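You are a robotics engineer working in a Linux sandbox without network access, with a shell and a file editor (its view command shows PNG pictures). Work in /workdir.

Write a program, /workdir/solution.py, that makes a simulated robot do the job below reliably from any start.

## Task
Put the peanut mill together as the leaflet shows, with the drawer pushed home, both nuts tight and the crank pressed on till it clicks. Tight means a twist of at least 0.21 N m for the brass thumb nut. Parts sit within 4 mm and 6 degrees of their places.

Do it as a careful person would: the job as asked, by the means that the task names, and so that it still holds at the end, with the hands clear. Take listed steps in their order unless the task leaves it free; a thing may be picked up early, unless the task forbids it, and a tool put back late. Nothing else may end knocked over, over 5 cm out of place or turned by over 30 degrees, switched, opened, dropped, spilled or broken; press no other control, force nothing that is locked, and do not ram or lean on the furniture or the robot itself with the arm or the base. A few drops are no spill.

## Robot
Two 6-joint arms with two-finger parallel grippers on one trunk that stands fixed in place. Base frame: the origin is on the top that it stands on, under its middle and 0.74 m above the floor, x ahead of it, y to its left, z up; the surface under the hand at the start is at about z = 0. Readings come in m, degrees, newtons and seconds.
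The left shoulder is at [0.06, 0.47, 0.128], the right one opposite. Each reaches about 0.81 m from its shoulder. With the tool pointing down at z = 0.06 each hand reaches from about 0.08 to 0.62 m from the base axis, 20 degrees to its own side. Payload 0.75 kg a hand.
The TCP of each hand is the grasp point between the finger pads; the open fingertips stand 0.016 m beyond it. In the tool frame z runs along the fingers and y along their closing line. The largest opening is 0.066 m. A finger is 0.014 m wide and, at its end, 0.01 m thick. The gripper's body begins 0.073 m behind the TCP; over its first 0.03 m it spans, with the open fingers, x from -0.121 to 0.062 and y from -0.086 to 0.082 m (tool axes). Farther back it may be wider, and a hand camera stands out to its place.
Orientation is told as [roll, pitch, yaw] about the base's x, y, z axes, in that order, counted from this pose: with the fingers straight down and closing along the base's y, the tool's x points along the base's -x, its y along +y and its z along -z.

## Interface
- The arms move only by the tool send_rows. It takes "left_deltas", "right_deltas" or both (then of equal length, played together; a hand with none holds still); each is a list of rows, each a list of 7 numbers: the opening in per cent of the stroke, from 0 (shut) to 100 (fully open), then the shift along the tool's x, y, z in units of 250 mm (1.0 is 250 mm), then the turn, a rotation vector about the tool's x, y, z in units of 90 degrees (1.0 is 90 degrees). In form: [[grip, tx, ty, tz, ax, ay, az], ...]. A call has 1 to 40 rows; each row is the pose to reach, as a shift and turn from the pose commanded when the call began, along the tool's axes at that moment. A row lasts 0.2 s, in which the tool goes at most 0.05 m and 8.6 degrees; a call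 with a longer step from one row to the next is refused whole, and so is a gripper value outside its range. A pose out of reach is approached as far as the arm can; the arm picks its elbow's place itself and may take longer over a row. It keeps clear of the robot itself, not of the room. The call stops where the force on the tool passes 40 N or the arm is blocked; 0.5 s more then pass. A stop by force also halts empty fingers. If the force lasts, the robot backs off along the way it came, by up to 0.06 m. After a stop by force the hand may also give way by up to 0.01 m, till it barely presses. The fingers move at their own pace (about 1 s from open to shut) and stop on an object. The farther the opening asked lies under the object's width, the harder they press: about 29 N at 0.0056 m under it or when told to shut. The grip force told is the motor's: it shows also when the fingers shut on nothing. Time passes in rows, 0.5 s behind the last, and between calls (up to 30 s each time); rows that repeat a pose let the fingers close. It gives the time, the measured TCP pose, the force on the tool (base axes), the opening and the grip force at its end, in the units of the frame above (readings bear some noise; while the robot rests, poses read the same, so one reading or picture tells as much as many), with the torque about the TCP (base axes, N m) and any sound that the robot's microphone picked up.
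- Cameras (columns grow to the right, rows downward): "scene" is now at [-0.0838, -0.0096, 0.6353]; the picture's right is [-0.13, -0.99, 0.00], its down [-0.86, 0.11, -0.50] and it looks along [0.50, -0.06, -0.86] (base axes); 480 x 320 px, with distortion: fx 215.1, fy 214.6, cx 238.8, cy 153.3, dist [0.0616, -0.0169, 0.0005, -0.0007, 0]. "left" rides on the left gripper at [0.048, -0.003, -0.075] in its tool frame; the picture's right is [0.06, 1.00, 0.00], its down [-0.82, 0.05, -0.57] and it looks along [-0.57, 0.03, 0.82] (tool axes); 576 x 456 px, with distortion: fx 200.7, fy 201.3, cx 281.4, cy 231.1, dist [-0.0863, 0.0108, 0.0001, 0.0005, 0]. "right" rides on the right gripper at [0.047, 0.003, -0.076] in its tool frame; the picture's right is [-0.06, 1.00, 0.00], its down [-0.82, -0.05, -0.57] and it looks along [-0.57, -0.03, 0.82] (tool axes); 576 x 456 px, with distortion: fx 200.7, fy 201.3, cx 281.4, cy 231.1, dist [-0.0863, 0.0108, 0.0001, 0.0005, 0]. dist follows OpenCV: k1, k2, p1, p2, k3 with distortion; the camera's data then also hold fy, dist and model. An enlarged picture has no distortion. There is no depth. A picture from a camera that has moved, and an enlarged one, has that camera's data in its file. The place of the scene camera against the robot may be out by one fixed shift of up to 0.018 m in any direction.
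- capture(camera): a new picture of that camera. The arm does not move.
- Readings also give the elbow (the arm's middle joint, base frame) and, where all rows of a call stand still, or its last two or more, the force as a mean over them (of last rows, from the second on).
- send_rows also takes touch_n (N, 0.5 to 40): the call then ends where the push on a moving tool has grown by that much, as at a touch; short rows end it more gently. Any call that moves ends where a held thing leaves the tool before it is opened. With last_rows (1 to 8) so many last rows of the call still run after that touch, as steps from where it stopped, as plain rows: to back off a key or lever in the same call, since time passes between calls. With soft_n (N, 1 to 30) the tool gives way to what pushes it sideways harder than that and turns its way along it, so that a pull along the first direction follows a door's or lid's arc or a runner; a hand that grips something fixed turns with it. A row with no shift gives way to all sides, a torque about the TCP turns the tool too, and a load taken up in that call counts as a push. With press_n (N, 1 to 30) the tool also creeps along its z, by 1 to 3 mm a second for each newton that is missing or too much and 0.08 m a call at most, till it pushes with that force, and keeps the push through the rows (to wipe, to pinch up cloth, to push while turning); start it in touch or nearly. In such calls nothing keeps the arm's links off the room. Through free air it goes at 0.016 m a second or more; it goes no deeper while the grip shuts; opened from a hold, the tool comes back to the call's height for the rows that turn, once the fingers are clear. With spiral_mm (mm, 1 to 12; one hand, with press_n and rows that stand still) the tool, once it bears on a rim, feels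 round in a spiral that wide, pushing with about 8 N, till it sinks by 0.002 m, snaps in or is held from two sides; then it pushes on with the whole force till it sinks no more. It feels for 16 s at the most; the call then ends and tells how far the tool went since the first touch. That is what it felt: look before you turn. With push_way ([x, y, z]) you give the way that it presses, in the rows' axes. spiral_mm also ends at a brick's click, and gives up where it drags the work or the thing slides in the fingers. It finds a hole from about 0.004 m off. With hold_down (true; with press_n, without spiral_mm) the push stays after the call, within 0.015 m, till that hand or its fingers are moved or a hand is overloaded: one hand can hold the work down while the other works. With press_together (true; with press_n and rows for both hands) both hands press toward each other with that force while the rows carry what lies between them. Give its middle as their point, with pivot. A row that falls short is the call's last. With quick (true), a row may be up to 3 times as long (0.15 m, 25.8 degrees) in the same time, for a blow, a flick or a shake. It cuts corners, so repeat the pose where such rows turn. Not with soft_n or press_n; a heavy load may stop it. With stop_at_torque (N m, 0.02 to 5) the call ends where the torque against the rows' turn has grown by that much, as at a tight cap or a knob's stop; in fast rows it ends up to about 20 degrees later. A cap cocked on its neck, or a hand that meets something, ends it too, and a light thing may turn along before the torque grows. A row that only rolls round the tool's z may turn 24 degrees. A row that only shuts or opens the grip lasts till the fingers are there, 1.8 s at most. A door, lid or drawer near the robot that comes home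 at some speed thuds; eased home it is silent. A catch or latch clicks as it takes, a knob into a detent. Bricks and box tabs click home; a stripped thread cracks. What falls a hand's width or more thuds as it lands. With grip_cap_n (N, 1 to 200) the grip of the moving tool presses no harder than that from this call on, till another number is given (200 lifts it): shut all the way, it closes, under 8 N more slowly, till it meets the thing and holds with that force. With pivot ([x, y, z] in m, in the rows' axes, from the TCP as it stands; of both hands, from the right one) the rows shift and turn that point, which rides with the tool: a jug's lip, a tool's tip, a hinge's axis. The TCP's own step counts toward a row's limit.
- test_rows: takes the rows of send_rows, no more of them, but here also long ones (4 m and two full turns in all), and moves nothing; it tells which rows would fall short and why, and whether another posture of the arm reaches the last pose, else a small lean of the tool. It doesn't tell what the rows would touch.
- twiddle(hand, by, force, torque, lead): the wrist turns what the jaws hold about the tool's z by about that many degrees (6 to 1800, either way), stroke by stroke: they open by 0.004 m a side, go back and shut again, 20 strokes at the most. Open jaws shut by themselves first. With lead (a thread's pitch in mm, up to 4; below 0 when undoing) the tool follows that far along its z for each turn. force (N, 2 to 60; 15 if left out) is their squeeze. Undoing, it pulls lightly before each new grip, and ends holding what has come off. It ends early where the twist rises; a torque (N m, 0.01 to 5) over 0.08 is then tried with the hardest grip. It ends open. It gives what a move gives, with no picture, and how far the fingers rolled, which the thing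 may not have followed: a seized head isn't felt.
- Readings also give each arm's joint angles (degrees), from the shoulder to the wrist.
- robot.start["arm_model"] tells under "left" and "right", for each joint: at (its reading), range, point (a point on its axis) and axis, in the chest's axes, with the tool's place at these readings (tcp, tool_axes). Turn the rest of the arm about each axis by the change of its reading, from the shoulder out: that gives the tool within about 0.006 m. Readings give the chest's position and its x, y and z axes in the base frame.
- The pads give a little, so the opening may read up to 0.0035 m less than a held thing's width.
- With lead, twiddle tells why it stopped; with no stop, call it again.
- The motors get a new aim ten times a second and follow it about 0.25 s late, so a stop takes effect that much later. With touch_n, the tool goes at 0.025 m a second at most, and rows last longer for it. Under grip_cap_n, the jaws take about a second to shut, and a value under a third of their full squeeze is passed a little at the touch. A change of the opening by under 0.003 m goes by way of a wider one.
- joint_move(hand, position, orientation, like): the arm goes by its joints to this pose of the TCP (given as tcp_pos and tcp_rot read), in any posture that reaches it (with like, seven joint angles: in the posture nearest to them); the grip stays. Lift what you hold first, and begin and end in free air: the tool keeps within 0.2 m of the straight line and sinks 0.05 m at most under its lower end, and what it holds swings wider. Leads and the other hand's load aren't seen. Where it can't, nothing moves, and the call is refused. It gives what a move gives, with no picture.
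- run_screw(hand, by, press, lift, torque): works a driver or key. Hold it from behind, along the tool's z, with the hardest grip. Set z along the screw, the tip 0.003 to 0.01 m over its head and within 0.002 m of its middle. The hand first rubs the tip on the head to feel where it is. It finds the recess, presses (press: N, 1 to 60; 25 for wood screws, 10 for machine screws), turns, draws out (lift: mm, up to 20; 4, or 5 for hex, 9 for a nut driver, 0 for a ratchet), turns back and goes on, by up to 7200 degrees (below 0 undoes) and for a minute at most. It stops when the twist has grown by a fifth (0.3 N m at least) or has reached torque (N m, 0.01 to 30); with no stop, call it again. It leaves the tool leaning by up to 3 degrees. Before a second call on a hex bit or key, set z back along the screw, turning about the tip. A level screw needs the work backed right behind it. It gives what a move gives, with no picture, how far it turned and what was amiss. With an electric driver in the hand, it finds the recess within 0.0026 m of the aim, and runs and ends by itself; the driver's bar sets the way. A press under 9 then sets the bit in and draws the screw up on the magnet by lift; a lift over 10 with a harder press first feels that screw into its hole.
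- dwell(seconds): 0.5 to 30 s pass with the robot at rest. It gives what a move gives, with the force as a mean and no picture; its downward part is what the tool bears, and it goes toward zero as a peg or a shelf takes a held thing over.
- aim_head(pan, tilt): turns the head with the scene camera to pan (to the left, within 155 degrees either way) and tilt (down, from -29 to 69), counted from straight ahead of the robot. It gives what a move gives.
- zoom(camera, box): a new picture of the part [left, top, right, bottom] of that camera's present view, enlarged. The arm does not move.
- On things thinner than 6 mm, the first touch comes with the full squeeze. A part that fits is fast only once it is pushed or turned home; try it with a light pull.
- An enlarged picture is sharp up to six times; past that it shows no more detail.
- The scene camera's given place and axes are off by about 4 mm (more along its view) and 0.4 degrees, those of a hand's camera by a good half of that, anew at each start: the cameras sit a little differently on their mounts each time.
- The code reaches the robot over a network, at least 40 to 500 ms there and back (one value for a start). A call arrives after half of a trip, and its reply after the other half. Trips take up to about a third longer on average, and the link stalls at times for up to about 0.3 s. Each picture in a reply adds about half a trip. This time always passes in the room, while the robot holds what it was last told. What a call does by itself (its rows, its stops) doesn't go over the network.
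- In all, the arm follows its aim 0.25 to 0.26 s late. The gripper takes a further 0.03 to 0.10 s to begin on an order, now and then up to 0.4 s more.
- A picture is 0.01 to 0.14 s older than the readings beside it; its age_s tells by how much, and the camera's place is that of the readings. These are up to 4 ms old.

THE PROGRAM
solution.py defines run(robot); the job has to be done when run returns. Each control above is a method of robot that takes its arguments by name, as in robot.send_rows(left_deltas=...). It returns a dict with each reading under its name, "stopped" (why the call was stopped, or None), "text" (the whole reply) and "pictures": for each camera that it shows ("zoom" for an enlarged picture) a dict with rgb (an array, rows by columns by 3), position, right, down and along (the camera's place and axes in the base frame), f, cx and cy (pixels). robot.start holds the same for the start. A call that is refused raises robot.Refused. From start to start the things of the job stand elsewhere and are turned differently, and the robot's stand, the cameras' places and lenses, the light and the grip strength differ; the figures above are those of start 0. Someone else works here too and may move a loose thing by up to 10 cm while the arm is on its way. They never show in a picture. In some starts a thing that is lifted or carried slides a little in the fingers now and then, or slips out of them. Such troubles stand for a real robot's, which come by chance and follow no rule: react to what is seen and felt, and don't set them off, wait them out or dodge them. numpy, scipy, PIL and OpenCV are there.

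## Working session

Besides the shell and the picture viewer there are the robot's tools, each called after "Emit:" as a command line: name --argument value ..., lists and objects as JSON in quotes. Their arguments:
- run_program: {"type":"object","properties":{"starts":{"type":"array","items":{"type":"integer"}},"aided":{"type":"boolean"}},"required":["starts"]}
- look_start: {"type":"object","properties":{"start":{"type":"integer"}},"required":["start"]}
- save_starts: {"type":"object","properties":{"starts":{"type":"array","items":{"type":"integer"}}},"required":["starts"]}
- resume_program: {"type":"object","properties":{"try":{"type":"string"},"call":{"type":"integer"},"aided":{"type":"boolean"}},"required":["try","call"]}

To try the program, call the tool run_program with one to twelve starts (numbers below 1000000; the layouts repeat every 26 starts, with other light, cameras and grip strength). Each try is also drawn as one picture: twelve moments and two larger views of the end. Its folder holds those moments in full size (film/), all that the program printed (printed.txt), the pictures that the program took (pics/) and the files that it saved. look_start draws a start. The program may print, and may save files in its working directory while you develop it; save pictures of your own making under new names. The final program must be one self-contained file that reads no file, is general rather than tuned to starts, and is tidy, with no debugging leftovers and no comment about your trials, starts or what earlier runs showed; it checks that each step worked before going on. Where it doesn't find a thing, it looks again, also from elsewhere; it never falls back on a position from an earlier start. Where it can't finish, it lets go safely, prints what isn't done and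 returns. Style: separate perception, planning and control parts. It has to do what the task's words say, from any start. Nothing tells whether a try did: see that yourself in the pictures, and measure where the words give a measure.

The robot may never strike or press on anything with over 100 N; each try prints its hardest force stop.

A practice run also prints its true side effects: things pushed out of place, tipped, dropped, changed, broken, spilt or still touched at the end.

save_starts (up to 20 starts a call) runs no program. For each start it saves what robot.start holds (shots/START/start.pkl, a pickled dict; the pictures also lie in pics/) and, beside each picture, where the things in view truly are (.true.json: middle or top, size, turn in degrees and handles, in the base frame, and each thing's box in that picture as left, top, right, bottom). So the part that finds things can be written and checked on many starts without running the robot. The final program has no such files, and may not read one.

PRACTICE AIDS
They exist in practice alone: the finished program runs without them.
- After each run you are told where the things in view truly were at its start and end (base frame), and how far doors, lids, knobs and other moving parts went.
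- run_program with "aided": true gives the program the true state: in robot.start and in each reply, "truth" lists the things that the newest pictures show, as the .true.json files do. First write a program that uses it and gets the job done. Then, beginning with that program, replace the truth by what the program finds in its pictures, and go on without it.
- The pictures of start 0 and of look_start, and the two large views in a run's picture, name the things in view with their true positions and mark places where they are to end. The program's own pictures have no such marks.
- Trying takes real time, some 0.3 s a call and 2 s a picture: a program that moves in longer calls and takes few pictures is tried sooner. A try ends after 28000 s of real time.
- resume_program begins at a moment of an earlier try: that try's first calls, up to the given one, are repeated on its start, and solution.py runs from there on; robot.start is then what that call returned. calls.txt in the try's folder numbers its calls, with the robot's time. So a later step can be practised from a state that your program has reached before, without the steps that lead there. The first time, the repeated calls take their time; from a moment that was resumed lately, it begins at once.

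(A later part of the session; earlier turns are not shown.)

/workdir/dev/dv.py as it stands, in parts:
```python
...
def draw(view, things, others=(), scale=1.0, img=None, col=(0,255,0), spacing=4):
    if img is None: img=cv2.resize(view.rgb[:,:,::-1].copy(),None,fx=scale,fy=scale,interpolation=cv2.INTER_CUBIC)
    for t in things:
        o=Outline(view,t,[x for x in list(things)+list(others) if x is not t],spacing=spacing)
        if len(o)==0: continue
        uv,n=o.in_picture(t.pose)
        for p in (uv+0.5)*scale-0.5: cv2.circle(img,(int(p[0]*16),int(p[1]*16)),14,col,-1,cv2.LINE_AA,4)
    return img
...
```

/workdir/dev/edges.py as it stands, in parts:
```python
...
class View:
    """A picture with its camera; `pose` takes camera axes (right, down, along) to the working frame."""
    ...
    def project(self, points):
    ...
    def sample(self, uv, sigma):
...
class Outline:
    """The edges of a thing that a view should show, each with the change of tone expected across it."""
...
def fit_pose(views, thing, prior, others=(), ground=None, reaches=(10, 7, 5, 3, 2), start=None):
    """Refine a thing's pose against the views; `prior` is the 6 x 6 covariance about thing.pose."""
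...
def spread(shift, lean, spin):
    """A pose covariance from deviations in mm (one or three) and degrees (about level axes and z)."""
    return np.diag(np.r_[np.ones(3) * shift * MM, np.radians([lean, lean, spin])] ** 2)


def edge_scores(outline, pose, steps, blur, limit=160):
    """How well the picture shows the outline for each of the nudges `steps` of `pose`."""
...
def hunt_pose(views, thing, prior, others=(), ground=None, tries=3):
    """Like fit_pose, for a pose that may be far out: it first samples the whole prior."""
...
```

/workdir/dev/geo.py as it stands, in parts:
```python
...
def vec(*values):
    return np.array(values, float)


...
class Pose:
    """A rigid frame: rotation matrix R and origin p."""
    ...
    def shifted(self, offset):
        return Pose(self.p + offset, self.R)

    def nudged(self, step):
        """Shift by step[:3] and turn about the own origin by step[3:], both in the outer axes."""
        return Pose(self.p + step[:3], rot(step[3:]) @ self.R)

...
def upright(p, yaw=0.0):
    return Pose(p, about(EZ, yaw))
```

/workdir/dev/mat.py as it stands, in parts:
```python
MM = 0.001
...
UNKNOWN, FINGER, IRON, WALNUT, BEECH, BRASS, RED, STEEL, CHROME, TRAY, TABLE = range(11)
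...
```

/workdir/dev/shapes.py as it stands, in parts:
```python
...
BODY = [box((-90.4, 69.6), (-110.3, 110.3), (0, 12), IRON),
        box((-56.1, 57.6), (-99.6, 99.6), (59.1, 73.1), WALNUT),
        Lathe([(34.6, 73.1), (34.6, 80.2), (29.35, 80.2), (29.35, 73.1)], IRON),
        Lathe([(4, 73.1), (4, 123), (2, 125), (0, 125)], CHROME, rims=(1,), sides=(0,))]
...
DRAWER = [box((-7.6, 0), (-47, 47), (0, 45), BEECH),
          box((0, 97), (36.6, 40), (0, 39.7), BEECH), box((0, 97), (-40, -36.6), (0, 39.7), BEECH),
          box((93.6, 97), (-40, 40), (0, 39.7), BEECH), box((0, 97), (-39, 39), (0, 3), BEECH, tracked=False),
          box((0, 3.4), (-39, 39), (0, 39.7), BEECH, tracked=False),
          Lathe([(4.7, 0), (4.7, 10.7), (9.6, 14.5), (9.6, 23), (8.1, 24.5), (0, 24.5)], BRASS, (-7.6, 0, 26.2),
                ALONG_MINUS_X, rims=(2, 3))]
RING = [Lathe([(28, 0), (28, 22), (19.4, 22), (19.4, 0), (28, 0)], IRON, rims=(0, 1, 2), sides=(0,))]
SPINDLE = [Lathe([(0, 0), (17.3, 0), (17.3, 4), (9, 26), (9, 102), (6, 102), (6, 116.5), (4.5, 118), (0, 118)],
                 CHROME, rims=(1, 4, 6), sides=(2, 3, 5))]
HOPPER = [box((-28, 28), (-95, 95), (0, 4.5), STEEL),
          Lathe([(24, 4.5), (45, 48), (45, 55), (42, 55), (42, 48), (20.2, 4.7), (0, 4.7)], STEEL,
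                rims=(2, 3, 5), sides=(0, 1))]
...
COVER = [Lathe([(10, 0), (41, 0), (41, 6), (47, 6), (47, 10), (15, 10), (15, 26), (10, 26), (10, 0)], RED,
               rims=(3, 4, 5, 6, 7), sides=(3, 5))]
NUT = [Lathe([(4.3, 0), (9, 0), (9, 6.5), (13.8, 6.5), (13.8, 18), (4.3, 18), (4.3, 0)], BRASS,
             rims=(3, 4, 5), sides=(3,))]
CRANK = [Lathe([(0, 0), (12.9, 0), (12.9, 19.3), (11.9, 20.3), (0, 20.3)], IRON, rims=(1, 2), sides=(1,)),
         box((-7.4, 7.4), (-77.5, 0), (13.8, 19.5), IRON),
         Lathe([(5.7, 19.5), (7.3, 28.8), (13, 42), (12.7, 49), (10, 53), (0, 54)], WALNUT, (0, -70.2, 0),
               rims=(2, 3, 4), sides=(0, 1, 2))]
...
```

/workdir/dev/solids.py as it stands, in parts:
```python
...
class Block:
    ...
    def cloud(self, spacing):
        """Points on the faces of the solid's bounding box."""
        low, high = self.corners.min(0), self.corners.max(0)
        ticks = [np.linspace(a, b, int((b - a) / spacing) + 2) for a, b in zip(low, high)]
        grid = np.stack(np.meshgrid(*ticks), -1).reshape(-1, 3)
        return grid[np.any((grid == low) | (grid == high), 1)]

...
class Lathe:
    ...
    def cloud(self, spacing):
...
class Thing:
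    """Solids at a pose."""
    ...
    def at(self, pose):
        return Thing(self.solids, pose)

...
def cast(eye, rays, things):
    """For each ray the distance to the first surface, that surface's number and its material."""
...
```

Emit:
run_program --starts '[1,2,3,4,5,6,7,8,9,10,11,12]' --aided true

```text
start 1: the program ran to its end; ended at 0 s after 2 calls; force stops 0; side effects: none; picture: runs/006_start1/film.png
truly, at the start (base frame, m): peanut mill body middle [0.236, 0.06, 0.063], turned -77.0 degrees; mill drawer middle [0.214, 0.291, 0.027], turned -85.0 degrees; grinding ring middle [0.067, -0.158, 0.015], turned -98.0 degrees; grinding spindle middle [0.144, -0.32, 0.063], turned -98.0 degrees; mill hopper middle [0.255, -0.244, 0.032], turned -98.0 degrees; hopper cover middle [0.16, -0.201, 0.017], turned -98.0 degrees; brass thumb nut middle [0.095, 0.313, 0.013], turned -85.0 degrees; brass thumb nut middle [0.1, 0.249, 0.013], turned -85.0 degrees; mill crank middle [0.06, -0.275, 0.031], turned -98.0 degrees; peanut mill leaflet middle [0.453, 0.084, 0.133], turned -90.0 degrees; mill parts tray middle [0.155, -0.241, 0.017], turned -98.0 degrees; large pastry sheet middle [0.444, -0.42, 0.016]; drawer tray middle [0.182, 0.288, 0.007], turned -85.0 degrees; blue pastry board middle [0.48, -0.42, 0.008], turned -90.0 degrees
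truly, at the end (base frame, m): peanut mill body middle [0.236, 0.06, 0.063], turned -77.0 degrees; mill drawer middle [0.214, 0.291, 0.027], turned -85.0 degrees; grinding ring middle [0.067, -0.158, 0.015], turned -98.0 degrees; grinding spindle middle [0.144, -0.32, 0.063], turned -98.0 degrees; mill hopper middle [0.255, -0.244, 0.032], turned -98.0 degrees; hopper cover middle [0.16, -0.201, 0.017], turned -98.0 degrees; brass thumb nut middle [0.095, 0.313, 0.013], turned -85.0 degrees; brass thumb nut middle [0.1, 0.249, 0.013], turned -85.0 degrees; mill crank middle [0.06, -0.275, 0.031], turned -98.0 degrees; peanut mill leaflet middle [0.453, 0.084, 0.133], turned -90.0 degrees; mill parts tray middle [0.155, -0.241, 0.017], turned -98.0 degrees; large pastry sheet middle [0.444, -0.42, 0.016]; drawer tray middle [0.182, 0.288, 0.007], turned -85.0 degrees; blue pastry board middle [0.48, -0.42, 0.008], turned -90.0 degrees
2.37 times; it has an f, cx and cy of its own
2.43 times; it has an f, cx and cy of its own

start 2: the program ran to its end; ended at 1 s after 2 calls; force stops 0; side effects: none; picture: runs/006_start2/film.png
truly, at the start (base frame, m): peanut mill body middle [0.244, 0.037, 0.063], turned -99.0 degrees; mill drawer middle [0.15, 0.311, 0.027], turned -86.0 degrees; grinding ring middle [0.052, -0.17, 0.015], turned -90.0 degrees; grinding spindle middle [0.15, -0.32, 0.063], turned -90.0 degrees; mill hopper middle [0.25, -0.23, 0.032], turned -90.0 degrees; hopper cover middle [0.15, -0.2, 0.017], turned -90.0 degrees; brass thumb nut middle [0.031, 0.335, 0.013], turned -86.0 degrees; brass thumb nut middle [0.036, 0.271, 0.013], turned -86.0 degrees; mill crank middle [0.06, -0.287, 0.031], turned -90.0 degrees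; finished pastry roll middle [0.465, 0.44, 0.014], turned -87.0 degrees; small brown tray middle [0.495, 0.44, 0.011], turned -90.0 degrees; finished pastry roll middle [0.523, 0.44, 0.014], turned -94.0 degrees; large pastry sheet middle [0.444, -0.42, 0.016]; blue pastry board middle [0.48, -0.42, 0.008], turned -90.0 degrees; mill parts tray middle [0.15, -0.24, 0.017], turned -90.0 degrees; drawer tray middle [0.118, 0.308, 0.007], turned -86.0 degrees
truly, at the end (base frame, m): peanut mill body middle [0.244, 0.037, 0.063], turned -99.0 degrees; mill drawer middle [0.15, 0.311, 0.027], turned -86.0 degrees; grinding ring middle [0.052, -0.17, 0.015], turned -90.0 degrees; grinding spindle middle [0.15, -0.32, 0.063], turned -90.0 degrees; mill hopper middle [0.25, -0.23, 0.032], turned -90.0 degrees; hopper cover middle [0.15, -0.2, 0.017], turned -90.0 degrees; brass thumb nut middle [0.031, 0.335, 0.013], turned -86.0 degrees; brass thumb nut middle [0.036, 0.271, 0.013], turned -86.0 degrees; mill crank middle [0.06, -0.287, 0.031], turned -90.0 degrees; finished pastry roll middle [0.465, 0.44, 0.014], turned -87.0 degrees; small brown tray middle [0.495, 0.44, 0.011], turned -90.0 degrees; finished pastry roll middle [0.523, 0.44, 0.014], turned -94.0 degrees; large pastry sheet middle [0.444, -0.42, 0.016]; blue pastry board middle [0.48, -0.42, 0.008], turned -90.0 degrees; mill parts tray middle [0.15, -0.24, 0.017], turned -90.0 degrees; drawer tray middle [0.118, 0.308, 0.007], turned -86.0 degrees
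2.00 times; it has an f, cx and cy of its own
2.00 times; it has an f, cx and cy of its own

start 3: the program ran to its end; ended at 0 s after 2 calls; force stops 0; side effects: none; picture: runs/006_start3/film.png
truly, at the start (base frame, m): peanut mill body middle [0.226, 0.03, 0.063], turned -95.0 degrees; mill drawer middle [0.129, 0.293, 0.027], turned -90.0 degrees; grinding ring middle [0.052, -0.17, 0.015], turned -90.0 degrees; grinding spindle middle [0.15, -0.32, 0.063], turned -90.0 degrees; mill hopper middle [0.25, -0.23, 0.032], turned -90.0 degrees; hopper cover middle [0.15, -0.2, 0.017], turned -90.0 degrees; brass thumb nut middle [0.012, 0.324, 0.013], turned -90.0 degrees; brass thumb nut middle [0.012, 0.26, 0.013], turned -90.0 degrees; mill crank middle [0.06, -0.287, 0.031], turned -90.0 degrees; finished pastry roll middle [0.464, 0.44, 0.014], turned -87.0 degrees; small brown tray middle [0.495, 0.44, 0.011], turned -90.0 degrees; finished pastry roll middle [0.522, 0.44, 0.014], turned -94.0 degrees; mill parts tray middle [0.15, -0.24, 0.017], turned -90.0 degrees; large pastry sheet middle [0.444, -0.42, 0.016]; blue pastry board middle [0.48, -0.42, 0.008], turned -90.0 degrees; peanut mill leaflet middle [0.506, 0.03, 0.133], turned -85.0 degrees
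truly, at the end (base frame, m): peanut mill body middle [0.226, 0.03, 0.063], turned -95.0 degrees; mill drawer middle [0.129, 0.293, 0.027], turned -90.0 degrees; grinding ring middle [0.052, -0.17, 0.015], turned -90.0 degrees; grinding spindle middle [0.15, -0.32, 0.063], turned -90.0 degrees; mill hopper middle [0.25, -0.23, 0.032], turned -90.0 degrees; hopper cover middle [0.15, -0.2, 0.017], turned -90.0 degrees; brass thumb nut middle [0.012, 0.324, 0.013], turned -90.0 degrees; brass thumb nut middle [0.012, 0.26, 0.013], turned -90.0 degrees; mill crank middle [0.06, -0.287, 0.031], turned -90.0 degrees; finished pastry roll middle [0.464, 0.44, 0.014], turned -87.0 degrees; small brown tray middle [0.495, 0.44, 0.011], turned -90.0 degrees; finished pastry roll middle [0.522, 0.44, 0.014], turned -94.0 degrees; mill parts tray middle [0.15, -0.24, 0.017], turned -90.0 degrees; large pastry sheet middle [0.444, -0.42, 0.016]; blue pastry board middle [0.48, -0.42, 0.008], turned -90.0 degrees; peanut mill leaflet middle [0.506, 0.03, 0.133], turned -85.0 degrees
2.16 times; it has an f, cx and cy of its own
2.08 times; it has an f, cx and cy of its own

start 4: the program ran to its end; ended at 0 s after 2 calls; force stops 0; side effects: none; picture: runs/006_start4/film.png
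truly, at the start (base frame, m): peanut mill body middle [0.223, 0.073, 0.063], turned -93.0 degrees; mill drawer middle [0.244, 0.319, 0.027], turned -84.0 degrees; grinding ring middle [0.06, -0.163, 0.015], turned -87.0 degrees; grinding spindle middle [0.165, -0.309, 0.063], turned -87.0 degrees; mill hopper middle [0.261, -0.214, 0.032], turned -87.0 degrees; hopper cover middle [0.159, -0.189, 0.017], turned -87.0 degrees; brass thumb nut middle [0.124, 0.338, 0.013], turned -84.0 degrees; brass thumb nut middle [0.131, 0.275, 0.013], turned -84.0 degrees; mill crank middle [0.073, -0.28, 0.031], turned -87.0 degrees; peanut mill leaflet middle [0.508, 0.047, 0.133], turned -94.0 degrees; mill parts tray middle [0.161, -0.229, 0.017], turned -87.0 degrees; large pastry sheet middle [0.444, -0.42, 0.016]; blue pastry board middle [0.48, -0.42, 0.008], turned -90.0 degrees; drawer tray middle [0.212, 0.316, 0.007], turned -84.0 degrees
truly, at the end (base frame, m): peanut mill body middle [0.223, 0.073, 0.063], turned -93.0 degrees; mill drawer middle [0.244, 0.319, 0.027], turned -84.0 degrees; grinding ring middle [0.06, -0.163, 0.015], turned -87.0 degrees; grinding spindle middle [0.165, -0.309, 0.063], turned -87.0 degrees; mill hopper middle [0.261, -0.214, 0.032], turned -87.0 degrees; hopper cover middle [0.159, -0.189, 0.017], turned -87.0 degrees; brass thumb nut middle [0.124, 0.338, 0.013], turned -84.0 degrees; brass thumb nut middle [0.131, 0.275, 0.013], turned -84.0 degrees; mill crank middle [0.073, -0.28, 0.031], turned -87.0 degrees; peanut mill leaflet middle [0.508, 0.047, 0.133], turned -94.0 degrees; mill parts tray middle [0.161, -0.229, 0.017], turned -87.0 degrees; large pastry sheet middle [0.444, -0.42, 0.016]; blue pastry board middle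 [0.48, -0.42, 0.008], turned -90.0 degrees; drawer tray middle [0.212, 0.316, 0.007], turned -84.0 degrees
2.20 times; it has an f, cx and cy of its own
2.14 times; it has an f, cx and cy of its own

start 5: the program ran to its end; ended at 1 s after 2 calls; force stops 0; side effects: none; picture: runs/006_start5/film.png
truly, at the start (base frame, m): peanut mill body middle [0.207, 0.044, 0.063], turned -82.0 degrees; mill drawer middle [0.173, 0.281, 0.027], turned -87.0 degrees; grinding ring middle [0.067, -0.161, 0.015], turned -91.0 degrees; grinding spindle middle [0.161, -0.313, 0.063], turned -91.0 degrees; mill hopper middle [0.263, -0.225, 0.032], turned -91.0 degrees; hopper cover middle [0.164, -0.193, 0.017], turned -91.0 degrees; brass thumb nut middle [0.054, 0.306, 0.013], turned -87.0 degrees; brass thumb nut middle [0.058, 0.242, 0.013], turned -87.0 degrees; mill crank middle [0.072, -0.278, 0.031], turned -91.0 degrees; peanut mill leaflet middle [0.494, 0.076, 0.133], turned -85.0 degrees; mill parts tray middle [0.163, -0.233, 0.017], turned -91.0 degrees; large pastry sheet middle [0.444, -0.42, 0.016]; blue pastry board middle [0.48, -0.42, 0.008], turned -90.0 degrees; drawer tray middle [0.141, 0.279, 0.007], turned -87.0 degrees
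truly, at the end (base frame, m): peanut mill body middle [0.207, 0.044, 0.063], turned -82.0 degrees; mill drawer middle [0.173, 0.281, 0.027], turned -87.0 degrees; grinding ring middle [0.067, -0.161, 0.015], turned -91.0 degrees; grinding spindle middle [0.161, -0.313, 0.063], turned -91.0 degrees; mill hopper middle [0.263, -0.225, 0.032], turned -91.0 degrees; hopper cover middle [0.164, -0.193, 0.017], turned -91.0 degrees; brass thumb nut middle [0.054, 0.306, 0.013], turned -87.0 degrees; brass thumb nut middle [0.058, 0.242, 0.013], turned -87.0 degrees; mill crank middle [0.072, -0.278, 0.031], turned -91.0 degrees; peanut mill leaflet middle [0.494, 0.076, 0.133], turned -85.0 degrees; mill parts tray middle [0.163, -0.233, 0.017], turned -91.0 degrees; large pastry sheet middle [0.444, -0.42, 0.016]; blue pastry board middle [0.48, -0.42, 0.008], turned -90.0 degrees; drawer tray middle [0.141, 0.279, 0.007], turned -87.0 degrees
2.36 times; it has an f, cx and cy of its own
2.38 times; it has an f, cx and cy of its own

start 6: the program ran to its end; ended at 0 s after 2 calls; force stops 0; side effects: none; picture: runs/006_start6/film.png
truly, at the start (base frame, m): peanut mill body middle [0.234, 0.06, 0.063], turned -99.0 degrees; mill drawer middle [0.262, 0.312, 0.027], turned -86.0 degrees; grinding ring middle [0.036, -0.164, 0.015], turned -88.0 degrees; grinding spindle middle [0.14, -0.31, 0.063], turned -88.0 degrees; mill hopper middle [0.237, -0.216, 0.032], turned -88.0 degrees; hopper cover middle [0.136, -0.19, 0.017], turned -88.0 degrees; brass thumb nut middle [0.143, 0.335, 0.013], turned -86.0 degrees; brass thumb nut middle [0.148, 0.272, 0.013], turned -86.0 degrees; mill crank middle [0.049, -0.28, 0.031], turned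 -88.0 degrees; peanut mill leaflet middle [0.523, 0.06, 0.133], turned -92.0 degrees; mill parts tray middle [0.137, -0.23, 0.017], turned -88.0 degrees; drawer tray middle [0.23, 0.31, 0.007], turned -86.0 degrees; large pastry sheet middle [0.444, -0.42, 0.016]; blue pastry board middle [0.48, -0.42, 0.008], turned -90.0 degrees
truly, at the end (base frame, m): peanut mill body middle [0.234, 0.06, 0.063], turned -99.0 degrees; mill drawer middle [0.262, 0.312, 0.027], turned -86.0 degrees; grinding ring middle [0.036, -0.164, 0.015], turned -88.0 degrees; grinding spindle middle [0.14, -0.31, 0.063], turned -88.0 degrees; mill hopper middle [0.237, -0.216, 0.032], turned -88.0 degrees; hopper cover middle [0.136, -0.19, 0.017], turned -88.0 degrees; brass thumb nut middle [0.143, 0.335, 0.013], turned -86.0 degrees; brass thumb nut middle [0.148, 0.272, 0.013], turned -86.0 degrees; mill crank middle [0.049, -0.28, 0.031], turned -88.0 degrees; peanut mill leaflet middle [0.523, 0.06, 0.133], turned -92.0 degrees; mill parts tray middle [0.137, -0.23, 0.017], turned -88.0 degrees; drawer tray middle [0.23, 0.31, 0.007], turned -86.0 degrees; large pastry sheet middle [0.444, -0.42, 0.016]; blue pastry board middle [0.48, -0.42, 0.008], turned -90.0 degrees
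2.20 times; it has an f, cx and cy of its own
2.12 times; it has an f, cx and cy of its own

start 7: the program ran to its end; ended at 1 s after 2 calls; force stops 0; side effects: none; picture: runs/006_start7/film.png
truly, at the start (base frame, m): peanut mill body middle [0.238, 0.037, 0.063], turned -100.0 degrees; mill drawer middle [0.261, 0.286, 0.027], turned -95.0 degrees; grinding ring middle [0.052, -0.17, 0.015], turned -90.0 degrees; grinding spindle middle [0.15, -0.32, 0.063], turned -90.0 degrees; mill hopper middle [0.25, -0.23, 0.032], turned -90.0 degrees; hopper cover middle [0.15, -0.2, 0.017], turned -90.0 degrees; brass thumb nut middle [0.148, 0.329, 0.013], turned -95.0 degrees; brass thumb nut middle [0.142, 0.265, 0.013], turned -95.0 degrees; mill crank middle [0.06, -0.287, 0.031], turned -90.0 degrees; peanut mill leaflet middle [0.514, -0.015, 0.133], turned -94.0 degrees; large pastry sheet middle [0.444, -0.42, 0.016]; mill parts tray middle [0.15, -0.24, 0.017], turned -90.0 degrees; blue pastry board middle [0.48, -0.42, 0.008], turned -90.0 degrees; drawer tray middle [0.229, 0.289, 0.007], turned -95.0 degrees
truly, at the end (base frame, m): peanut mill body middle [0.238, 0.037, 0.063], turned -100.0 degrees; mill drawer middle [0.261, 0.286, 0.027], turned -95.0 degrees; grinding ring middle [0.052, -0.17, 0.015], turned -90.0 degrees; grinding spindle middle [0.15, -0.32, 0.063], turned -90.0 degrees; mill hopper middle [0.25, -0.23, 0.032], turned -90.0 degrees; hopper cover middle [0.15, -0.2, 0.017], turned -90.0 degrees; brass thumb nut middle [0.148, 0.329, 0.013], turned -95.0 degrees; brass thumb nut middle [0.142, 0.265, 0.013], turned -95.0 degrees; mill crank middle [0.06, -0.287, 0.031], turned -90.0 degrees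; peanut mill leaflet middle [0.514, -0.015, 0.133], turned -94.0 degrees; large pastry sheet middle [0.444, -0.42, 0.016]; mill parts tray middle [0.15, -0.24, 0.017], turned -90.0 degrees; blue pastry board middle [0.48, -0.42, 0.008], turned -90.0 degrees; drawer tray middle [0.229, 0.289, 0.007], turned -95.0 degrees
2.15 times; it has an f, cx and cy of its own
2.32 times; it has an f, cx and cy of its own

start 8: the program ran to its end; ended at 1 s after 2 calls; force stops 0; side effects: none; picture: runs/006_start8/film.png
truly, at the start (base frame, m): peanut mill body middle [0.241, 0.064, 0.063], turned -96.0 degrees; mill drawer middle [0.128, 0.303, 0.027], turned -88.0 degrees; grinding ring middle [0.07, -0.163, 0.015], turned -85.0 degrees; grinding spindle middle [0.18, -0.304, 0.063], turned -85.0 degrees; mill hopper middle [0.272, -0.206, 0.032], turned -85.0 degrees; hopper cover middle [0.17, -0.184, 0.017], turned -85.0 degrees; brass thumb nut middle [0.01, 0.33, 0.013], turned -88.0 degrees; brass thumb nut middle [0.012, 0.266, 0.013], turned -88.0 degrees; mill crank middle [0.087, -0.279, 0.031], turned -85.0 degrees; peanut mill leaflet middle [0.513, 0.001, 0.133], turned -92.0 degrees; mill parts tray middle [0.173, -0.224, 0.017], turned -85.0 degrees; large pastry sheet middle [0.444, -0.42, 0.016]; blue pastry board middle [0.48, -0.42, 0.008], turned -90.0 degrees; drawer tray middle [0.096, 0.302, 0.007], turned -88.0 degrees
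truly, at the end (base frame, m): peanut mill body middle [0.241, 0.064, 0.063], turned -96.0 degrees; mill drawer middle [0.128, 0.303, 0.027], turned -88.0 degrees; grinding ring middle [0.07, -0.163, 0.015], turned -85.0 degrees; grinding spindle middle [0.18, -0.304, 0.063], turned -85.0 degrees; mill hopper middle [0.272, -0.206, 0.032], turned -85.0 degrees; hopper cover middle [0.17, -0.184, 0.017], turned -85.0 degrees; brass thumb nut middle [0.01, 0.33, 0.013], turned -88.0 degrees; brass thumb nut middle [0.012, 0.266, 0.013], turned -88.0 degrees; mill crank middle [0.087, -0.279, 0.031], turned -85.0 degrees; peanut mill leaflet middle [0.513, 0.001, 0.133], turned -92.0 degrees; mill parts tray middle [0.173, -0.224, 0.017], turned -85.0 degrees; large pastry sheet middle [0.444, -0.42, 0.016]; blue pastry board middle [0.48, -0.42, 0.008], turned -90.0 degrees; drawer tray middle [0.096, 0.302, 0.007], turned -88.0 degrees
1.94 times; it has an f, cx and cy of its own
2.00 times; it has an f, cx and cy of its own

start 9: the program ran to its end; ended at 0 s after 2 calls; force stops 0; side effects: none; picture: runs/006_start9/film.png
truly, at the start (base frame, m): peanut mill body middle [0.234, 0.051, 0.063], turned -103.0 degrees; mill drawer middle [0.228, 0.317, 0.027], turned -81.0 degrees; grinding ring middle [0.052, -0.17, 0.015], turned -90.0 degrees; grinding spindle middle [0.15, -0.32, 0.063], turned -90.0 degrees; mill hopper middle [0.25, -0.23, 0.032], turned -90.0 degrees; hopper cover middle [0.15, -0.2, 0.017], turned -90.0 degrees; brass thumb nut middle [0.107, 0.33, 0.013], turned -81.0 degrees; brass thumb nut middle [0.118, 0.267, 0.013], turned -81.0 degrees; mill crank middle [0.06, -0.287, 0.031], turned -90.0 degrees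; peanut mill leaflet middle [0.506, 0.074, 0.133], turned -91.0 degrees; mill parts tray middle [0.15, -0.24, 0.017], turned -90.0 degrees; large pastry sheet middle [0.444, -0.42, 0.016]; blue pastry board middle [0.48, -0.42, 0.008], turned -90.0 degrees; drawer tray middle [0.197, 0.312, 0.007], turned -81.0 degrees
truly, at the end (base frame, m): peanut mill body middle [0.234, 0.051, 0.063], turned -103.0 degrees; mill drawer middle [0.228, 0.317, 0.027], turned -81.0 degrees; grinding ring middle [0.052, -0.17, 0.015], turned -90.0 degrees; grinding spindle middle [0.15, -0.32, 0.063], turned -90.0 degrees; mill hopper middle [0.25, -0.23, 0.032], turned -90.0 degrees; hopper cover middle [0.15, -0.2, 0.017], turned -90.0 degrees; brass thumb nut middle [0.107, 0.33, 0.013], turned -81.0 degrees; brass thumb nut middle [0.118, 0.267, 0.013], turned -81.0 degrees; mill crank middle [0.06, -0.287, 0.031], turned -90.0 degrees; peanut mill leaflet middle [0.506, 0.074, 0.133], turned -91.0 degrees; mill parts tray middle [0.15, -0.24, 0.017], turned -90.0 degrees; large pastry sheet middle [0.444, -0.42, 0.016]; blue pastry board middle [0.48, -0.42, 0.008], turned -90.0 degrees; drawer tray middle [0.197, 0.312, 0.007], turned -81.0 degrees
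1.88 times; it has an f, cx and cy of its own
1.86 times; it has an f, cx and cy of its own

start 10: the program ran to its end; ended at 0 s after 2 calls; force stops 0; side effects: none; picture: runs/006_start10/film.png
truly, at the start (base frame, m): peanut mill body middle [0.233, 0.058, 0.063], turned -105.0 degrees; mill drawer middle [0.163, 0.283, 0.027], turned -88.0 degrees; grinding ring middle [0.045, -0.159, 0.015], turned -92.0 degrees; grinding spindle middle [0.137, -0.313, 0.063], turned -92.0 degrees; mill hopper middle [0.24, -0.227, 0.032], turned -92.0 degrees; hopper cover middle [0.142, -0.193, 0.017], turned -92.0 degrees; brass thumb nut middle [0.045, 0.312, 0.013], turned -88.0 degrees; brass thumb nut middle [0.047, 0.248, 0.013], turned -88.0 degrees; mill crank middle [0.048, -0.276, 0.031], turned -92.0 degrees; finished pastry roll middle [0.465, 0.44, 0.014], turned -87.0 degrees; small brown tray middle [0.495, 0.44, 0.011], turned -90.0 degrees; finished pastry roll middle [0.523, 0.44, 0.014], turned -94.0 degrees; large pastry sheet middle [0.444, -0.42, 0.016]; mill parts tray middle [0.14, -0.233, 0.017], turned -92.0 degrees; blue pastry board middle [0.48, -0.42, 0.008], turned -90.0 degrees; peanut mill leaflet middle [0.504, 0.04, 0.133], turned -93.0 degrees
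truly, at the end (base frame, m): peanut mill body middle [0.233, 0.058, 0.063], turned -105.0 degrees; mill drawer middle [0.163, 0.283, 0.027], turned -88.0 degrees; grinding ring middle [0.045, -0.159, 0.015], turned -92.0 degrees; grinding spindle middle [0.137, -0.313, 0.063], turned -92.0 degrees; mill hopper middle [0.24, -0.227, 0.032], turned -92.0 degrees; hopper cover middle [0.142, -0.193, 0.017], turned -92.0 degrees; brass thumb nut middle [0.045, 0.312, 0.013], turned -88.0 degrees; brass thumb nut middle [0.047, 0.248, 0.013], turned -88.0 degrees; mill crank middle [0.048, -0.276, 0.031], turned -92.0 degrees; finished pastry roll middle [0.465, 0.44, 0.014], turned -87.0 degrees; small brown tray middle [0.495, 0.44, 0.011], turned -90.0 degrees; finished pastry roll middle [0.523, 0.44, 0.014], turned -94.0 degrees; large pastry sheet middle [0.444, -0.42, 0.016]; mill parts tray middle [0.14, -0.233, 0.017], turned -92.0 degrees; blue pastry board middle [0.48, -0.42, 0.008], turned -90.0 degrees; peanut mill leaflet middle [0.504, 0.04, 0.133], turned -93.0 degrees
2.65 times; it has an f, cx and cy of its own
2.55 times; it has an f, cx and cy of its own

start 11: the program ran to its end; ended at 1 s after 2 calls; force stops 0; side effects: none; picture: runs/006_start11/film.png
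truly, at the start (base frame, m): peanut mill body middle [0.227, 0.034, 0.063], turned -89.0 degrees; mill drawer middle [0.241, 0.302, 0.027], turned -99.0 degrees; grinding ring middle [0.057, -0.166, 0.015], turned -93.0 degrees; grinding spindle middle [0.148, -0.32, 0.063], turned -93.0 degrees; mill hopper middle [0.252, -0.235, 0.032], turned -93.0 degrees; hopper cover middle [0.154, -0.201, 0.017], turned -93.0 degrees; brass thumb nut middle [0.13, 0.353, 0.013], turned -99.0 degrees; brass thumb nut middle [0.12, 0.289, 0.013], turned -99.0 degrees; mill crank middle [0.059, -0.283, 0.031], turned -93.0 degrees; peanut mill leaflet middle [0.516, 0.011, 0.133], turned -86.0 degrees; mill parts tray middle [0.152, -0.241, 0.017], turned -93.0 degrees; large pastry sheet middle [0.444, -0.42, 0.016]; blue pastry board middle [0.48, -0.42, 0.008], turned -90.0 degrees; drawer tray middle [0.209, 0.307, 0.007], turned -99.0 degrees
truly, at the end (base frame, m): peanut mill body middle [0.227, 0.034, 0.063], turned -89.0 degrees; mill drawer middle [0.241, 0.302, 0.027], turned -99.0 degrees; grinding ring middle [0.057, -0.166, 0.015], turned -93.0 degrees; grinding spindle middle [0.148, -0.32, 0.063], turned -93.0 degrees; mill hopper middle [0.252, -0.235, 0.032], turned -93.0 degrees; hopper cover middle [0.154, -0.201, 0.017], turned -93.0 degrees; brass thumb nut middle [0.13, 0.353, 0.013], turned -99.0 degrees; brass thumb nut middle [0.12, 0.289, 0.013], turned -99.0 degrees; mill crank middle [0.059, -0.283, 0.031], turned -93.0 degrees; peanut mill leaflet middle [0.516, 0.011, 0.133], turned -86.0 degrees; mill parts tray middle [0.152, -0.241, 0.017], turned -93.0 degrees; large pastry sheet middle [0.444, -0.42, 0.016]; blue pastry board middle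 [0.48, -0.42, 0.008], turned -90.0 degrees; drawer tray middle [0.209, 0.307, 0.007], turned -99.0 degrees
2.36 times; it has an f, cx and cy of its own
2.56 times; it has an f, cx and cy of its own

start 12: the program ran to its end; ended at 1 s after 2 calls; force stops 0; side effects: none; picture: runs/006_start12/film.png
truly, at the start (base frame, m): peanut mill body middle [0.219, 0.062, 0.063], turned -100.0 degrees; mill drawer middle [0.177, 0.317, 0.027], turned -80.0 degrees; grinding ring middle [0.044, -0.16, 0.015], turned -86.0 degrees; grinding spindle middle [0.151, -0.303, 0.063], turned -86.0 degrees; mill hopper middle [0.245, -0.207, 0.032], turned -86.0 degrees; hopper cover middle [0.143, -0.184, 0.017], turned -86.0 degrees; brass thumb nut middle [0.056, 0.328, 0.013], turned -80.0 degrees; brass thumb nut middle [0.068, 0.265, 0.013], turned -80.0 degrees; mill crank middle [0.059, -0.277, 0.031], turned -86.0 degrees; peanut mill leaflet middle [0.508, -0.039, 0.133], turned -95.0 degrees; mill parts tray middle [0.146, -0.224, 0.017], turned -86.0 degrees; large pastry sheet middle [0.444, -0.42, 0.016]; blue pastry board middle [0.48, -0.42, 0.008], turned -90.0 degrees; drawer tray middle [0.146, 0.311, 0.007], turned -80.0 degrees
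truly, at the end (base frame, m): peanut mill body middle [0.219, 0.062, 0.063], turned -100.0 degrees; mill drawer middle [0.177, 0.317, 0.027], turned -80.0 degrees; grinding ring middle [0.044, -0.16, 0.015], turned -86.0 degrees; grinding spindle middle [0.151, -0.303, 0.063], turned -86.0 degrees; mill hopper middle [0.245, -0.207, 0.032], turned -86.0 degrees; hopper cover middle [0.143, -0.184, 0.017], turned -86.0 degrees; brass thumb nut middle [0.056, 0.328, 0.013], turned -80.0 degrees; brass thumb nut middle [0.068, 0.265, 0.013], turned -80.0 degrees; mill crank middle [0.059, -0.277, 0.031], turned -86.0 degrees; peanut mill leaflet middle [0.508, -0.039, 0.133], turned -95.0 degrees; mill parts tray middle [0.146, -0.224, 0.017], turned -86.0 degrees; large pastry sheet middle [0.444, -0.42, 0.016]; blue pastry board middle [0.48, -0.42, 0.008], turned -90.0 degrees; drawer tray middle [0.146, 0.311, 0.007], turned -80.0 degrees
2.26 times; it has an f, cx and cy of its own
2.17 times; it has an f, cx and cy of its own
```

```bash
cd /workdir/dev; cat > search.py <<'E'
# ----------------------------------------------------------------------------
# Perception: searching the table for a part
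# ----------------------------------------------------------------------------
GRID, TILE = 4 * MM, 25
ON_THE_TABLE = spread((4, 4, 2.5), 0.5, 5)


def level_steps(xs, ys):
    grid = np.stack(np.meshgrid(xs, ys, indexing="ij"), -1).reshape(-1, 2)
    return np.pad(grid, ((0, 0), (0, 4)))


def best_scores(view, thing, steps, blur):
    """Edge scores of the nudged thing, on whichever ground suits it better."""
    outlines = [Outline(view, thing, ground=ground, spacing=3) for ground in (TRAY, TABLE)]
    if len(outlines[0]) < 12:
        return np.zeros(len(steps))
    return np.max([edge_scores(outline, thing.pose, steps, blur, limit=70) for outline in outlines], 0)


def likely_spots(view, solids, area, height, count):
    """The places within the area (two corners) where the picture looks most like the round solids."""
    low, high = area
    tiles = np.ceil((high - low) / (GRID * TILE)).astype(int)
    ticks = (np.arange(TILE) - (TILE - 1) / 2) * GRID
    scores = np.zeros(tiles * TILE, np.float32)
    for i, j in np.ndindex(*tiles):
        middle = np.r_[low + (vec(i, j) + 0.5) * GRID * TILE, height]
        tile = best_scores(view, Thing(solids, Pose(middle)), level_steps(ticks, ticks), 1.6)
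        scores[i * TILE:(i + 1) * TILE, j * TILE:(j + 1) * TILE] = tile.reshape(TILE, TILE)
    peaks = np.argwhere((scores == cv2.dilate(scores, np.ones((7, 7)))) & (scores > 0.1))
    peaks = sorted(peaks, key=lambda peak: -scores[tuple(peak)])
    spots = [np.r_[low + (peak + 0.5) * GRID, height] for peak in peaks]
    return [spot for spot in spots if np.all(spot[:2] < high)][:count]


def best_turn(view, shape, spot):
    """The part's likeliest pose with its round mark at the spot."""
    ticks = np.arange(-2, 3) * 2.5 * MM
    steps, best = level_steps(ticks, ticks), (-1.0, None)
    for yaw in np.arange(0, shape.period, 7.5):
        pose = upright(spot, yaw) * Pose(-shape.mark_at)
        scores = best_scores(view, Thing(shape.solids, pose), steps, 2.0)
        if scores.max() > best[0]:
            best = scores.max(), pose.nudged(steps[scores.argmax()])
    return best


def colour_match(view, thing, others):
    """The share of the thing's picture that has about the colours of its materials."""
    uv = view.project(thing.cloud(10 * MM))
    ticks = [np.linspace(a, b, 28) for a, b in zip(uv.min(0), uv.max(0))]
    uv = np.stack(np.meshgrid(*ticks), -1).reshape(-1, 2)
    rays = view.rays(uv)
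    depth, _, material = cast(view.pose.p, rays, [thing])
    seen = (material >= 0) & (depth < cast(view.pose.p, rays, others)[0]) & np.all((uv > 0) & (uv < view.size), 1)
    tones = view.sample(uv[seen], 1.0) - view.white()
    return float(np.mean(looks_like(tones, material[seen]))) if seen.any() else 0.0


def search_table(view, shape, area, others):
    """Candidates (merit, fit) for a part that stands upright within the area, the best first."""
    spots = likely_spots(view, shape.mark, area, shape.stands_at, 12)
    if shape.period:
        turned = sorted((best_turn(view, shape, spot) for spot in spots), key=lambda pair: -pair[0])
        poses = [pose for _, pose in turned[:4]]
    else:
        poses = [Pose(spot) for spot in spots]
    found = []
    for pose in poses:
        fit = max((fit_pose([view], Thing(shape.solids, pose), ON_THE_TABLE, others, ground, reaches=(5, 3, 2, 2))
                   for ground in (TRAY, TABLE)), key=lambda f: f.support)
        found.append((fit.support * colour_match(view, Thing(shape.solids, fit.pose), others), fit))
    return sorted(found, key=lambda pair: -pair[0])
E
cat > /tmp/t.py <<'E'
exec(open('/workdir/dev/dv.py').read())
exec(open('/workdir/dev/shapes.py').read())
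ims=[]
for s in range(1,13):
    pics,truth=pickle.load(open(f'/workdir/runs/006_start{s}/survey.pkl','rb'))
    if s in(1,3,5,8,9,10): ims+=[p['rgb'][:,:,::-1] for p in pics]
tile(ims,4,'/tmp/a.png')
E
python3 /tmp/t.py
```

```text
(no output)
```

View /tmp/a.png

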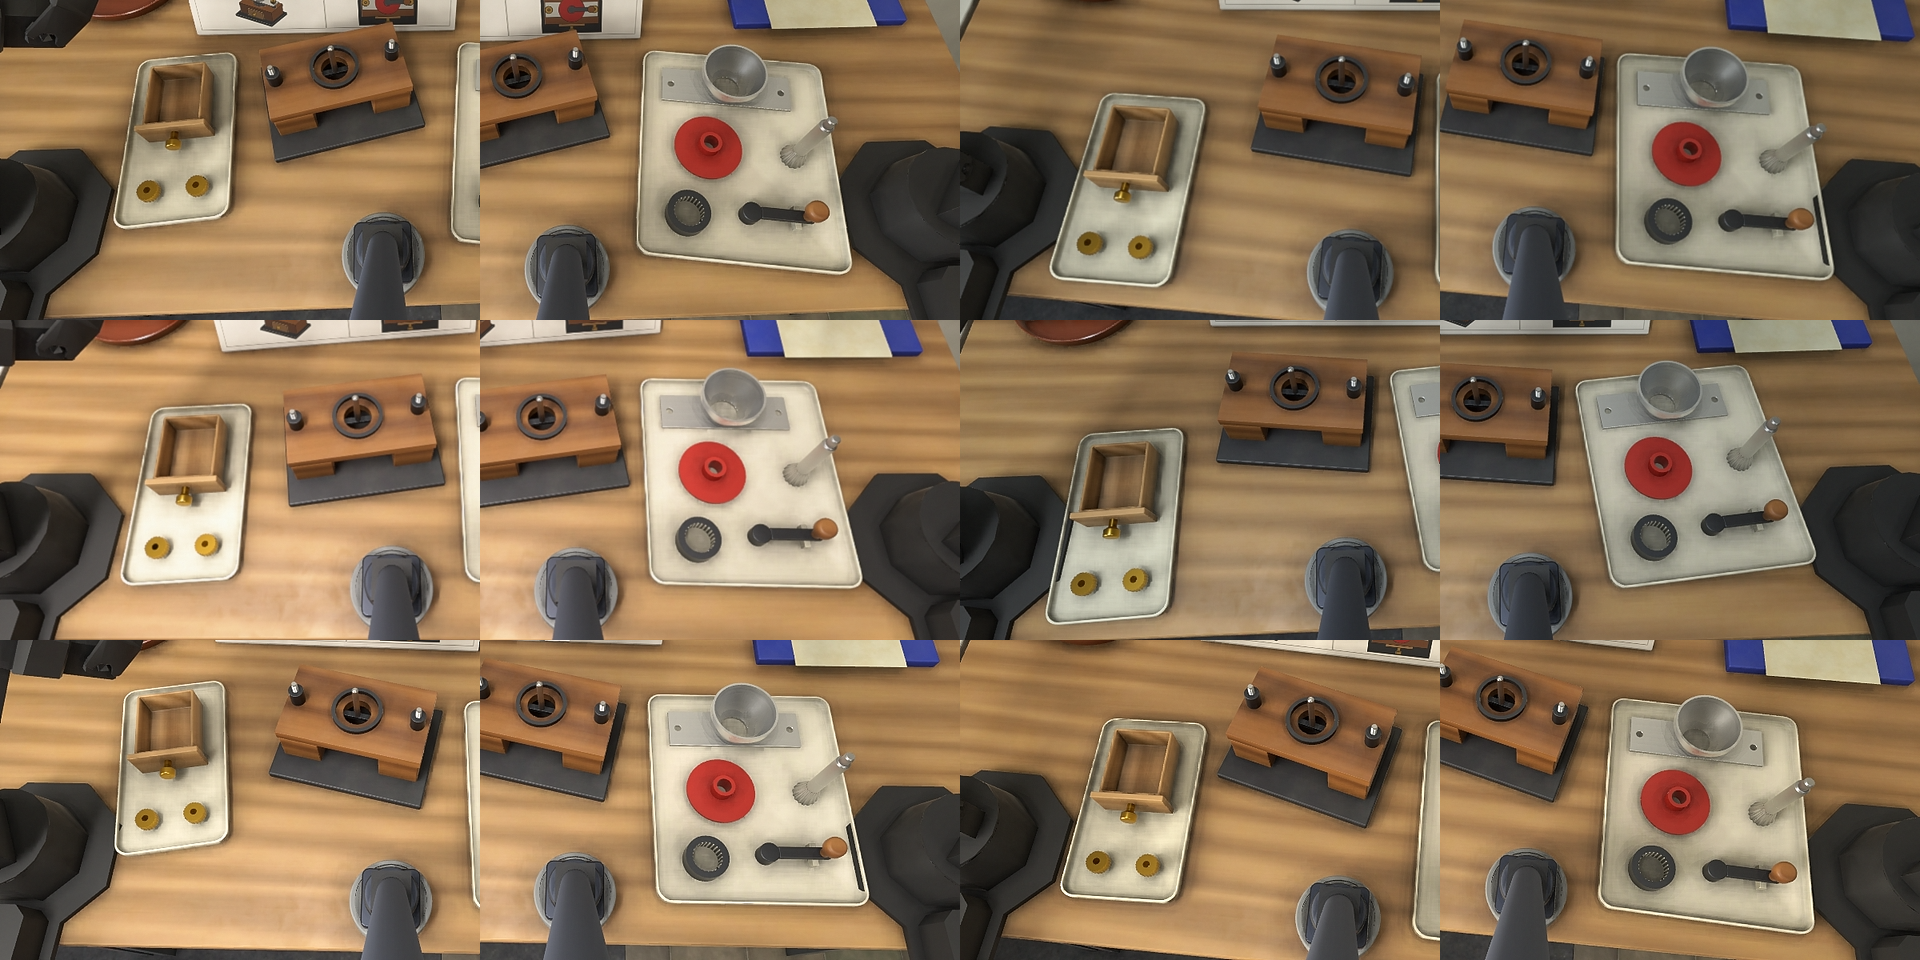

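```bash
cd /workdir/dev; cat >> dv.py <<'E'
exec(open('/workdir/dev/shapes.py').read())
TRUTH={'peanut mill body':('body',BODY,(10.4,0,-62.5)),'mill drawer':('drawer',DRAWER,(-32.45,0,-22.5)),'grinding ring':('ring',RING,(0,0,-11)),
 'grinding spindle':('spindle',SPINDLE,(0,0,-59)),'mill hopper':('hopper',HOPPER,(0,0,-27.5)),'hopper cover':('cover',COVER,(0,0,-13)),
 'brass thumb nut':('nut',NUT,(0,0,-9)),'mill crank':('crank',CRANK,(0,35.2,-27))}
def truths(tr):
    out=[]
    for t in tr:
        if t['name'] in TRUTH:
            n,sol,off=TRUTH[t['name']]; P=upright(t['centre'],t['yaw']+90)*Pose(vec(*off)*MM); out.append((n,Thing(sol,P),t))
    return out
E
cat > /tmp/t.py <<'E'
exec(open('/workdir/dev/dv.py').read())
from collections import defaultdict
D=defaultdict(list)
for s in range(1,13):
    pics,truth=pickle.load(open(f'/workdir/runs/006_start{s}/survey.pkl','rb'))
    row=[]
    for n,th,t in truths(truth):
        v=View(pics[0 if th.pose.p[1]>0 else 1]); f=hunt_pose([v],th,spread((8,8,.1),.1,1),ground=TRAY if n!='body' else TABLE)
        row.append('%s %.2f %s'%(n,f.support,((f.pose.p-th.pose.p)[:2]*1000).round(0)))
        th=th.at(f.pose); uv=v.project(th.cloud(.01)); ticks=[np.linspace(a,b,28) for a,b in zip(uv.min(0),uv.max(0))]
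        uv=np.stack(np.meshgrid(*ticks),-1).reshape(-1,2); _,_,m=cast(v.pose.p,v.rays(uv),[th]); T=v.sample(uv,1.0)
        ref=np.median(v.tones(1.0).mean(2))
        for k in set(m)-{-1}: D[n,k].append(np.c_[T[:,0]-T[:,1],T[:,1]-T[:,2],T.mean(1)-ref][m==k])
    if s<5: print(s,' | '.join(row))
for k,v in D.items():
    a=np.concatenate(v); print(k,np.percentile(a,[8,50,92],axis=0).T.round(2).tolist())
E
python3 /tmp/t.py
```

```text
1 body 0.90 [10.  8.] | drawer 0.78 [ 8. 13.] | ring 0.97 [6. 4.] | spindle 0.61 [ 0. -1.] | hopper 0.76 [8. 3.] | cover 0.97 [7. 4.] | nut 0.20 [ 0. -1.] | nut 0.30 [ 0. -2.] | crank 0.83 [5. 2.]
2 body 0.79 [ 4. 11.] | drawer 0.77 [-2. 15.] | ring 0.86 [-1.  2.] | spindle 0.59 [ 1. -1.] | hopper 0.77 [4. 3.] | cover 0.61 [1. 3.] | nut 0.14 [0. 0.] | nut 0.25 [-2. -1.] | crank 0.89 [-0.  0.]
3 body 0.74 [14. -4.] | drawer 0.63 [11.  3.] | ring 0.97 [ 6. -6.] | spindle 0.46 [-1. -2.] | hopper 0.68 [ 9. -9.] | cover 0.67 [ 7. -7.] | nut 0.32 [ 1. -0.] | nut 0.24 [1. 0.] | crank 0.51 [ 3. -5.]
4 body 0.84 [8. 9.] | drawer 0.79 [ 6. 13.] | ring 0.97 [4. 3.] | spindle 0.55 [-0. -0.] | hopper 0.70 [7. 2.] | cover 0.92 [6. 3.] | nut 0.09 [0. 0.] | nut 0.32 [-1.  3.] | crank 0.84 [4. 1.]
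('body', np.int64(8)) [[-0.0, 0.11, 0.31], [0.02, 0.1, 0.29], [-0.84, -0.36, 0.35]]
('body', np.int64(2)) [[-0.01, 0.03, 0.2], [-0.02, 0.02, 0.19], [-0.93, -0.48, -0.37]]
('body', np.int64(3)) [[0.26, 0.33, 0.38], [0.25, 0.36, 0.47], [-0.61, -0.22, -0.03]]
('drawer', np.int64(4)) [[0.18, 0.25, 0.31], [0.28, 0.36, 0.45], [-0.62, -0.25, 0.08]]
('drawer', np.int64(5)) [[0.15, 0.26, 0.35], [0.42, 0.77, 0.96], [-0.83, -0.34, 0.02]]
('ring', np.int64(2)) [[-0.03, 0.01, 0.05], [-0.01, 0.04, 0.12], [-0.52, -0.42, -0.2]]
('spindle', np.int64(8)) [[0.01, 0.05, 0.09], [0.09, 0.12, 0.16], [-0.01, 0.18, 0.35]]
('hopper', np.int64(0)) [[-0.01, 0.03, 0.05], [0.07, 0.09, 0.13], [-0.12, 0.1, 0.2]]
('hopper', np.int64(7)) [[-0.01, 0.03, 0.05], [0.03, 0.07, 0.11], [-0.11, 0.15, 0.35]]
('cover', np.int64(6)) [[0.75, 0.97, 1.03], [0.09, 0.12, 0.15], [-0.52, -0.33, -0.23]]
('nut', np.int64(5)) [[0.04, 0.2, 0.28], [0.12, 0.63, 0.94], [-0.36, -0.15, 0.44]]
('crank', np.int64(2)) [[-0.02, 0.02, 0.05], [-0.01, 0.03, 0.11], [-0.71, -0.59, -0.23]]
('crank', np.int64(3)) [[0.17, 0.33, 0.38], [0.19, 0.39, 0.47], [-0.47, -0.14, 0.03]]
```

```bash
cd /workdir/dev; cat > /tmp/t.py <<'E'
exec(open('/workdir/dev/dv.py').read())
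pics,truth=pickle.load(open(f'/workdir/runs/006_start1/survey.pkl','rb'))
ims=[]
for n,th,t in truths(truth):
    if n in('nut','spindle'):
        v=View(pics[0 if th.pose.p[1]>0 else 1]); o=Outline(v,th,ground=TRAY); print(n,len(o),o.signed.sum(),o.weight.round(1))
        f=hunt_pose([v],th,spread((8,8,.1),.1,1),ground=TRAY); print(f.support,f.count)
        f2=fit_pose([v],th.at(th.pose.shifted(vec(.006,.012 if n=='nut' else .001,0))),spread((8,8,.1),.1,1),ground=TRAY,reaches=(5,3,2)); print(f2.support,f2.count,(f2.pose.p-th.pose.p)*1000)
        for ff in(f,f2):
            im=draw(v,[th.at(ff.pose)],scale=5,spacing=2); c=(v.project(th.pose.p+vec(0,0,.05*(n!='nut')))*5).astype(int); ims.append(im[c[1]-200:c[1]+200,c[0]-200:c[0]+200])
tile(ims,3,'/tmp/a.png')
E
python3 /tmp/t.py
```

```text
spindle 10 0 [1.  1.  1.  1.  0.4 0.4 1.  1.  0.4 1. ]
0.6136665171102761 10
0.8893521710901342 10 [7.39 1.34 0.  ]
nut 16 10 [1.  1.  1.  1.  1.  1.  0.4 0.4 0.4 1.  1.  0.4 0.4 0.4 1.  1. ]
0.2047785038931699 16
0.9474559498897047 16 [ 6.53 14.48  0.  ]
nut 16 10 [1.  1.  1.  1.  1.  1.  0.4 0.4 0.4 1.  1.  0.4 0.4 0.4 1.  1. ]
0.30336165346047345 16
0.9149429287820803 16 [ 6.73 13.19  0.  ]
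```

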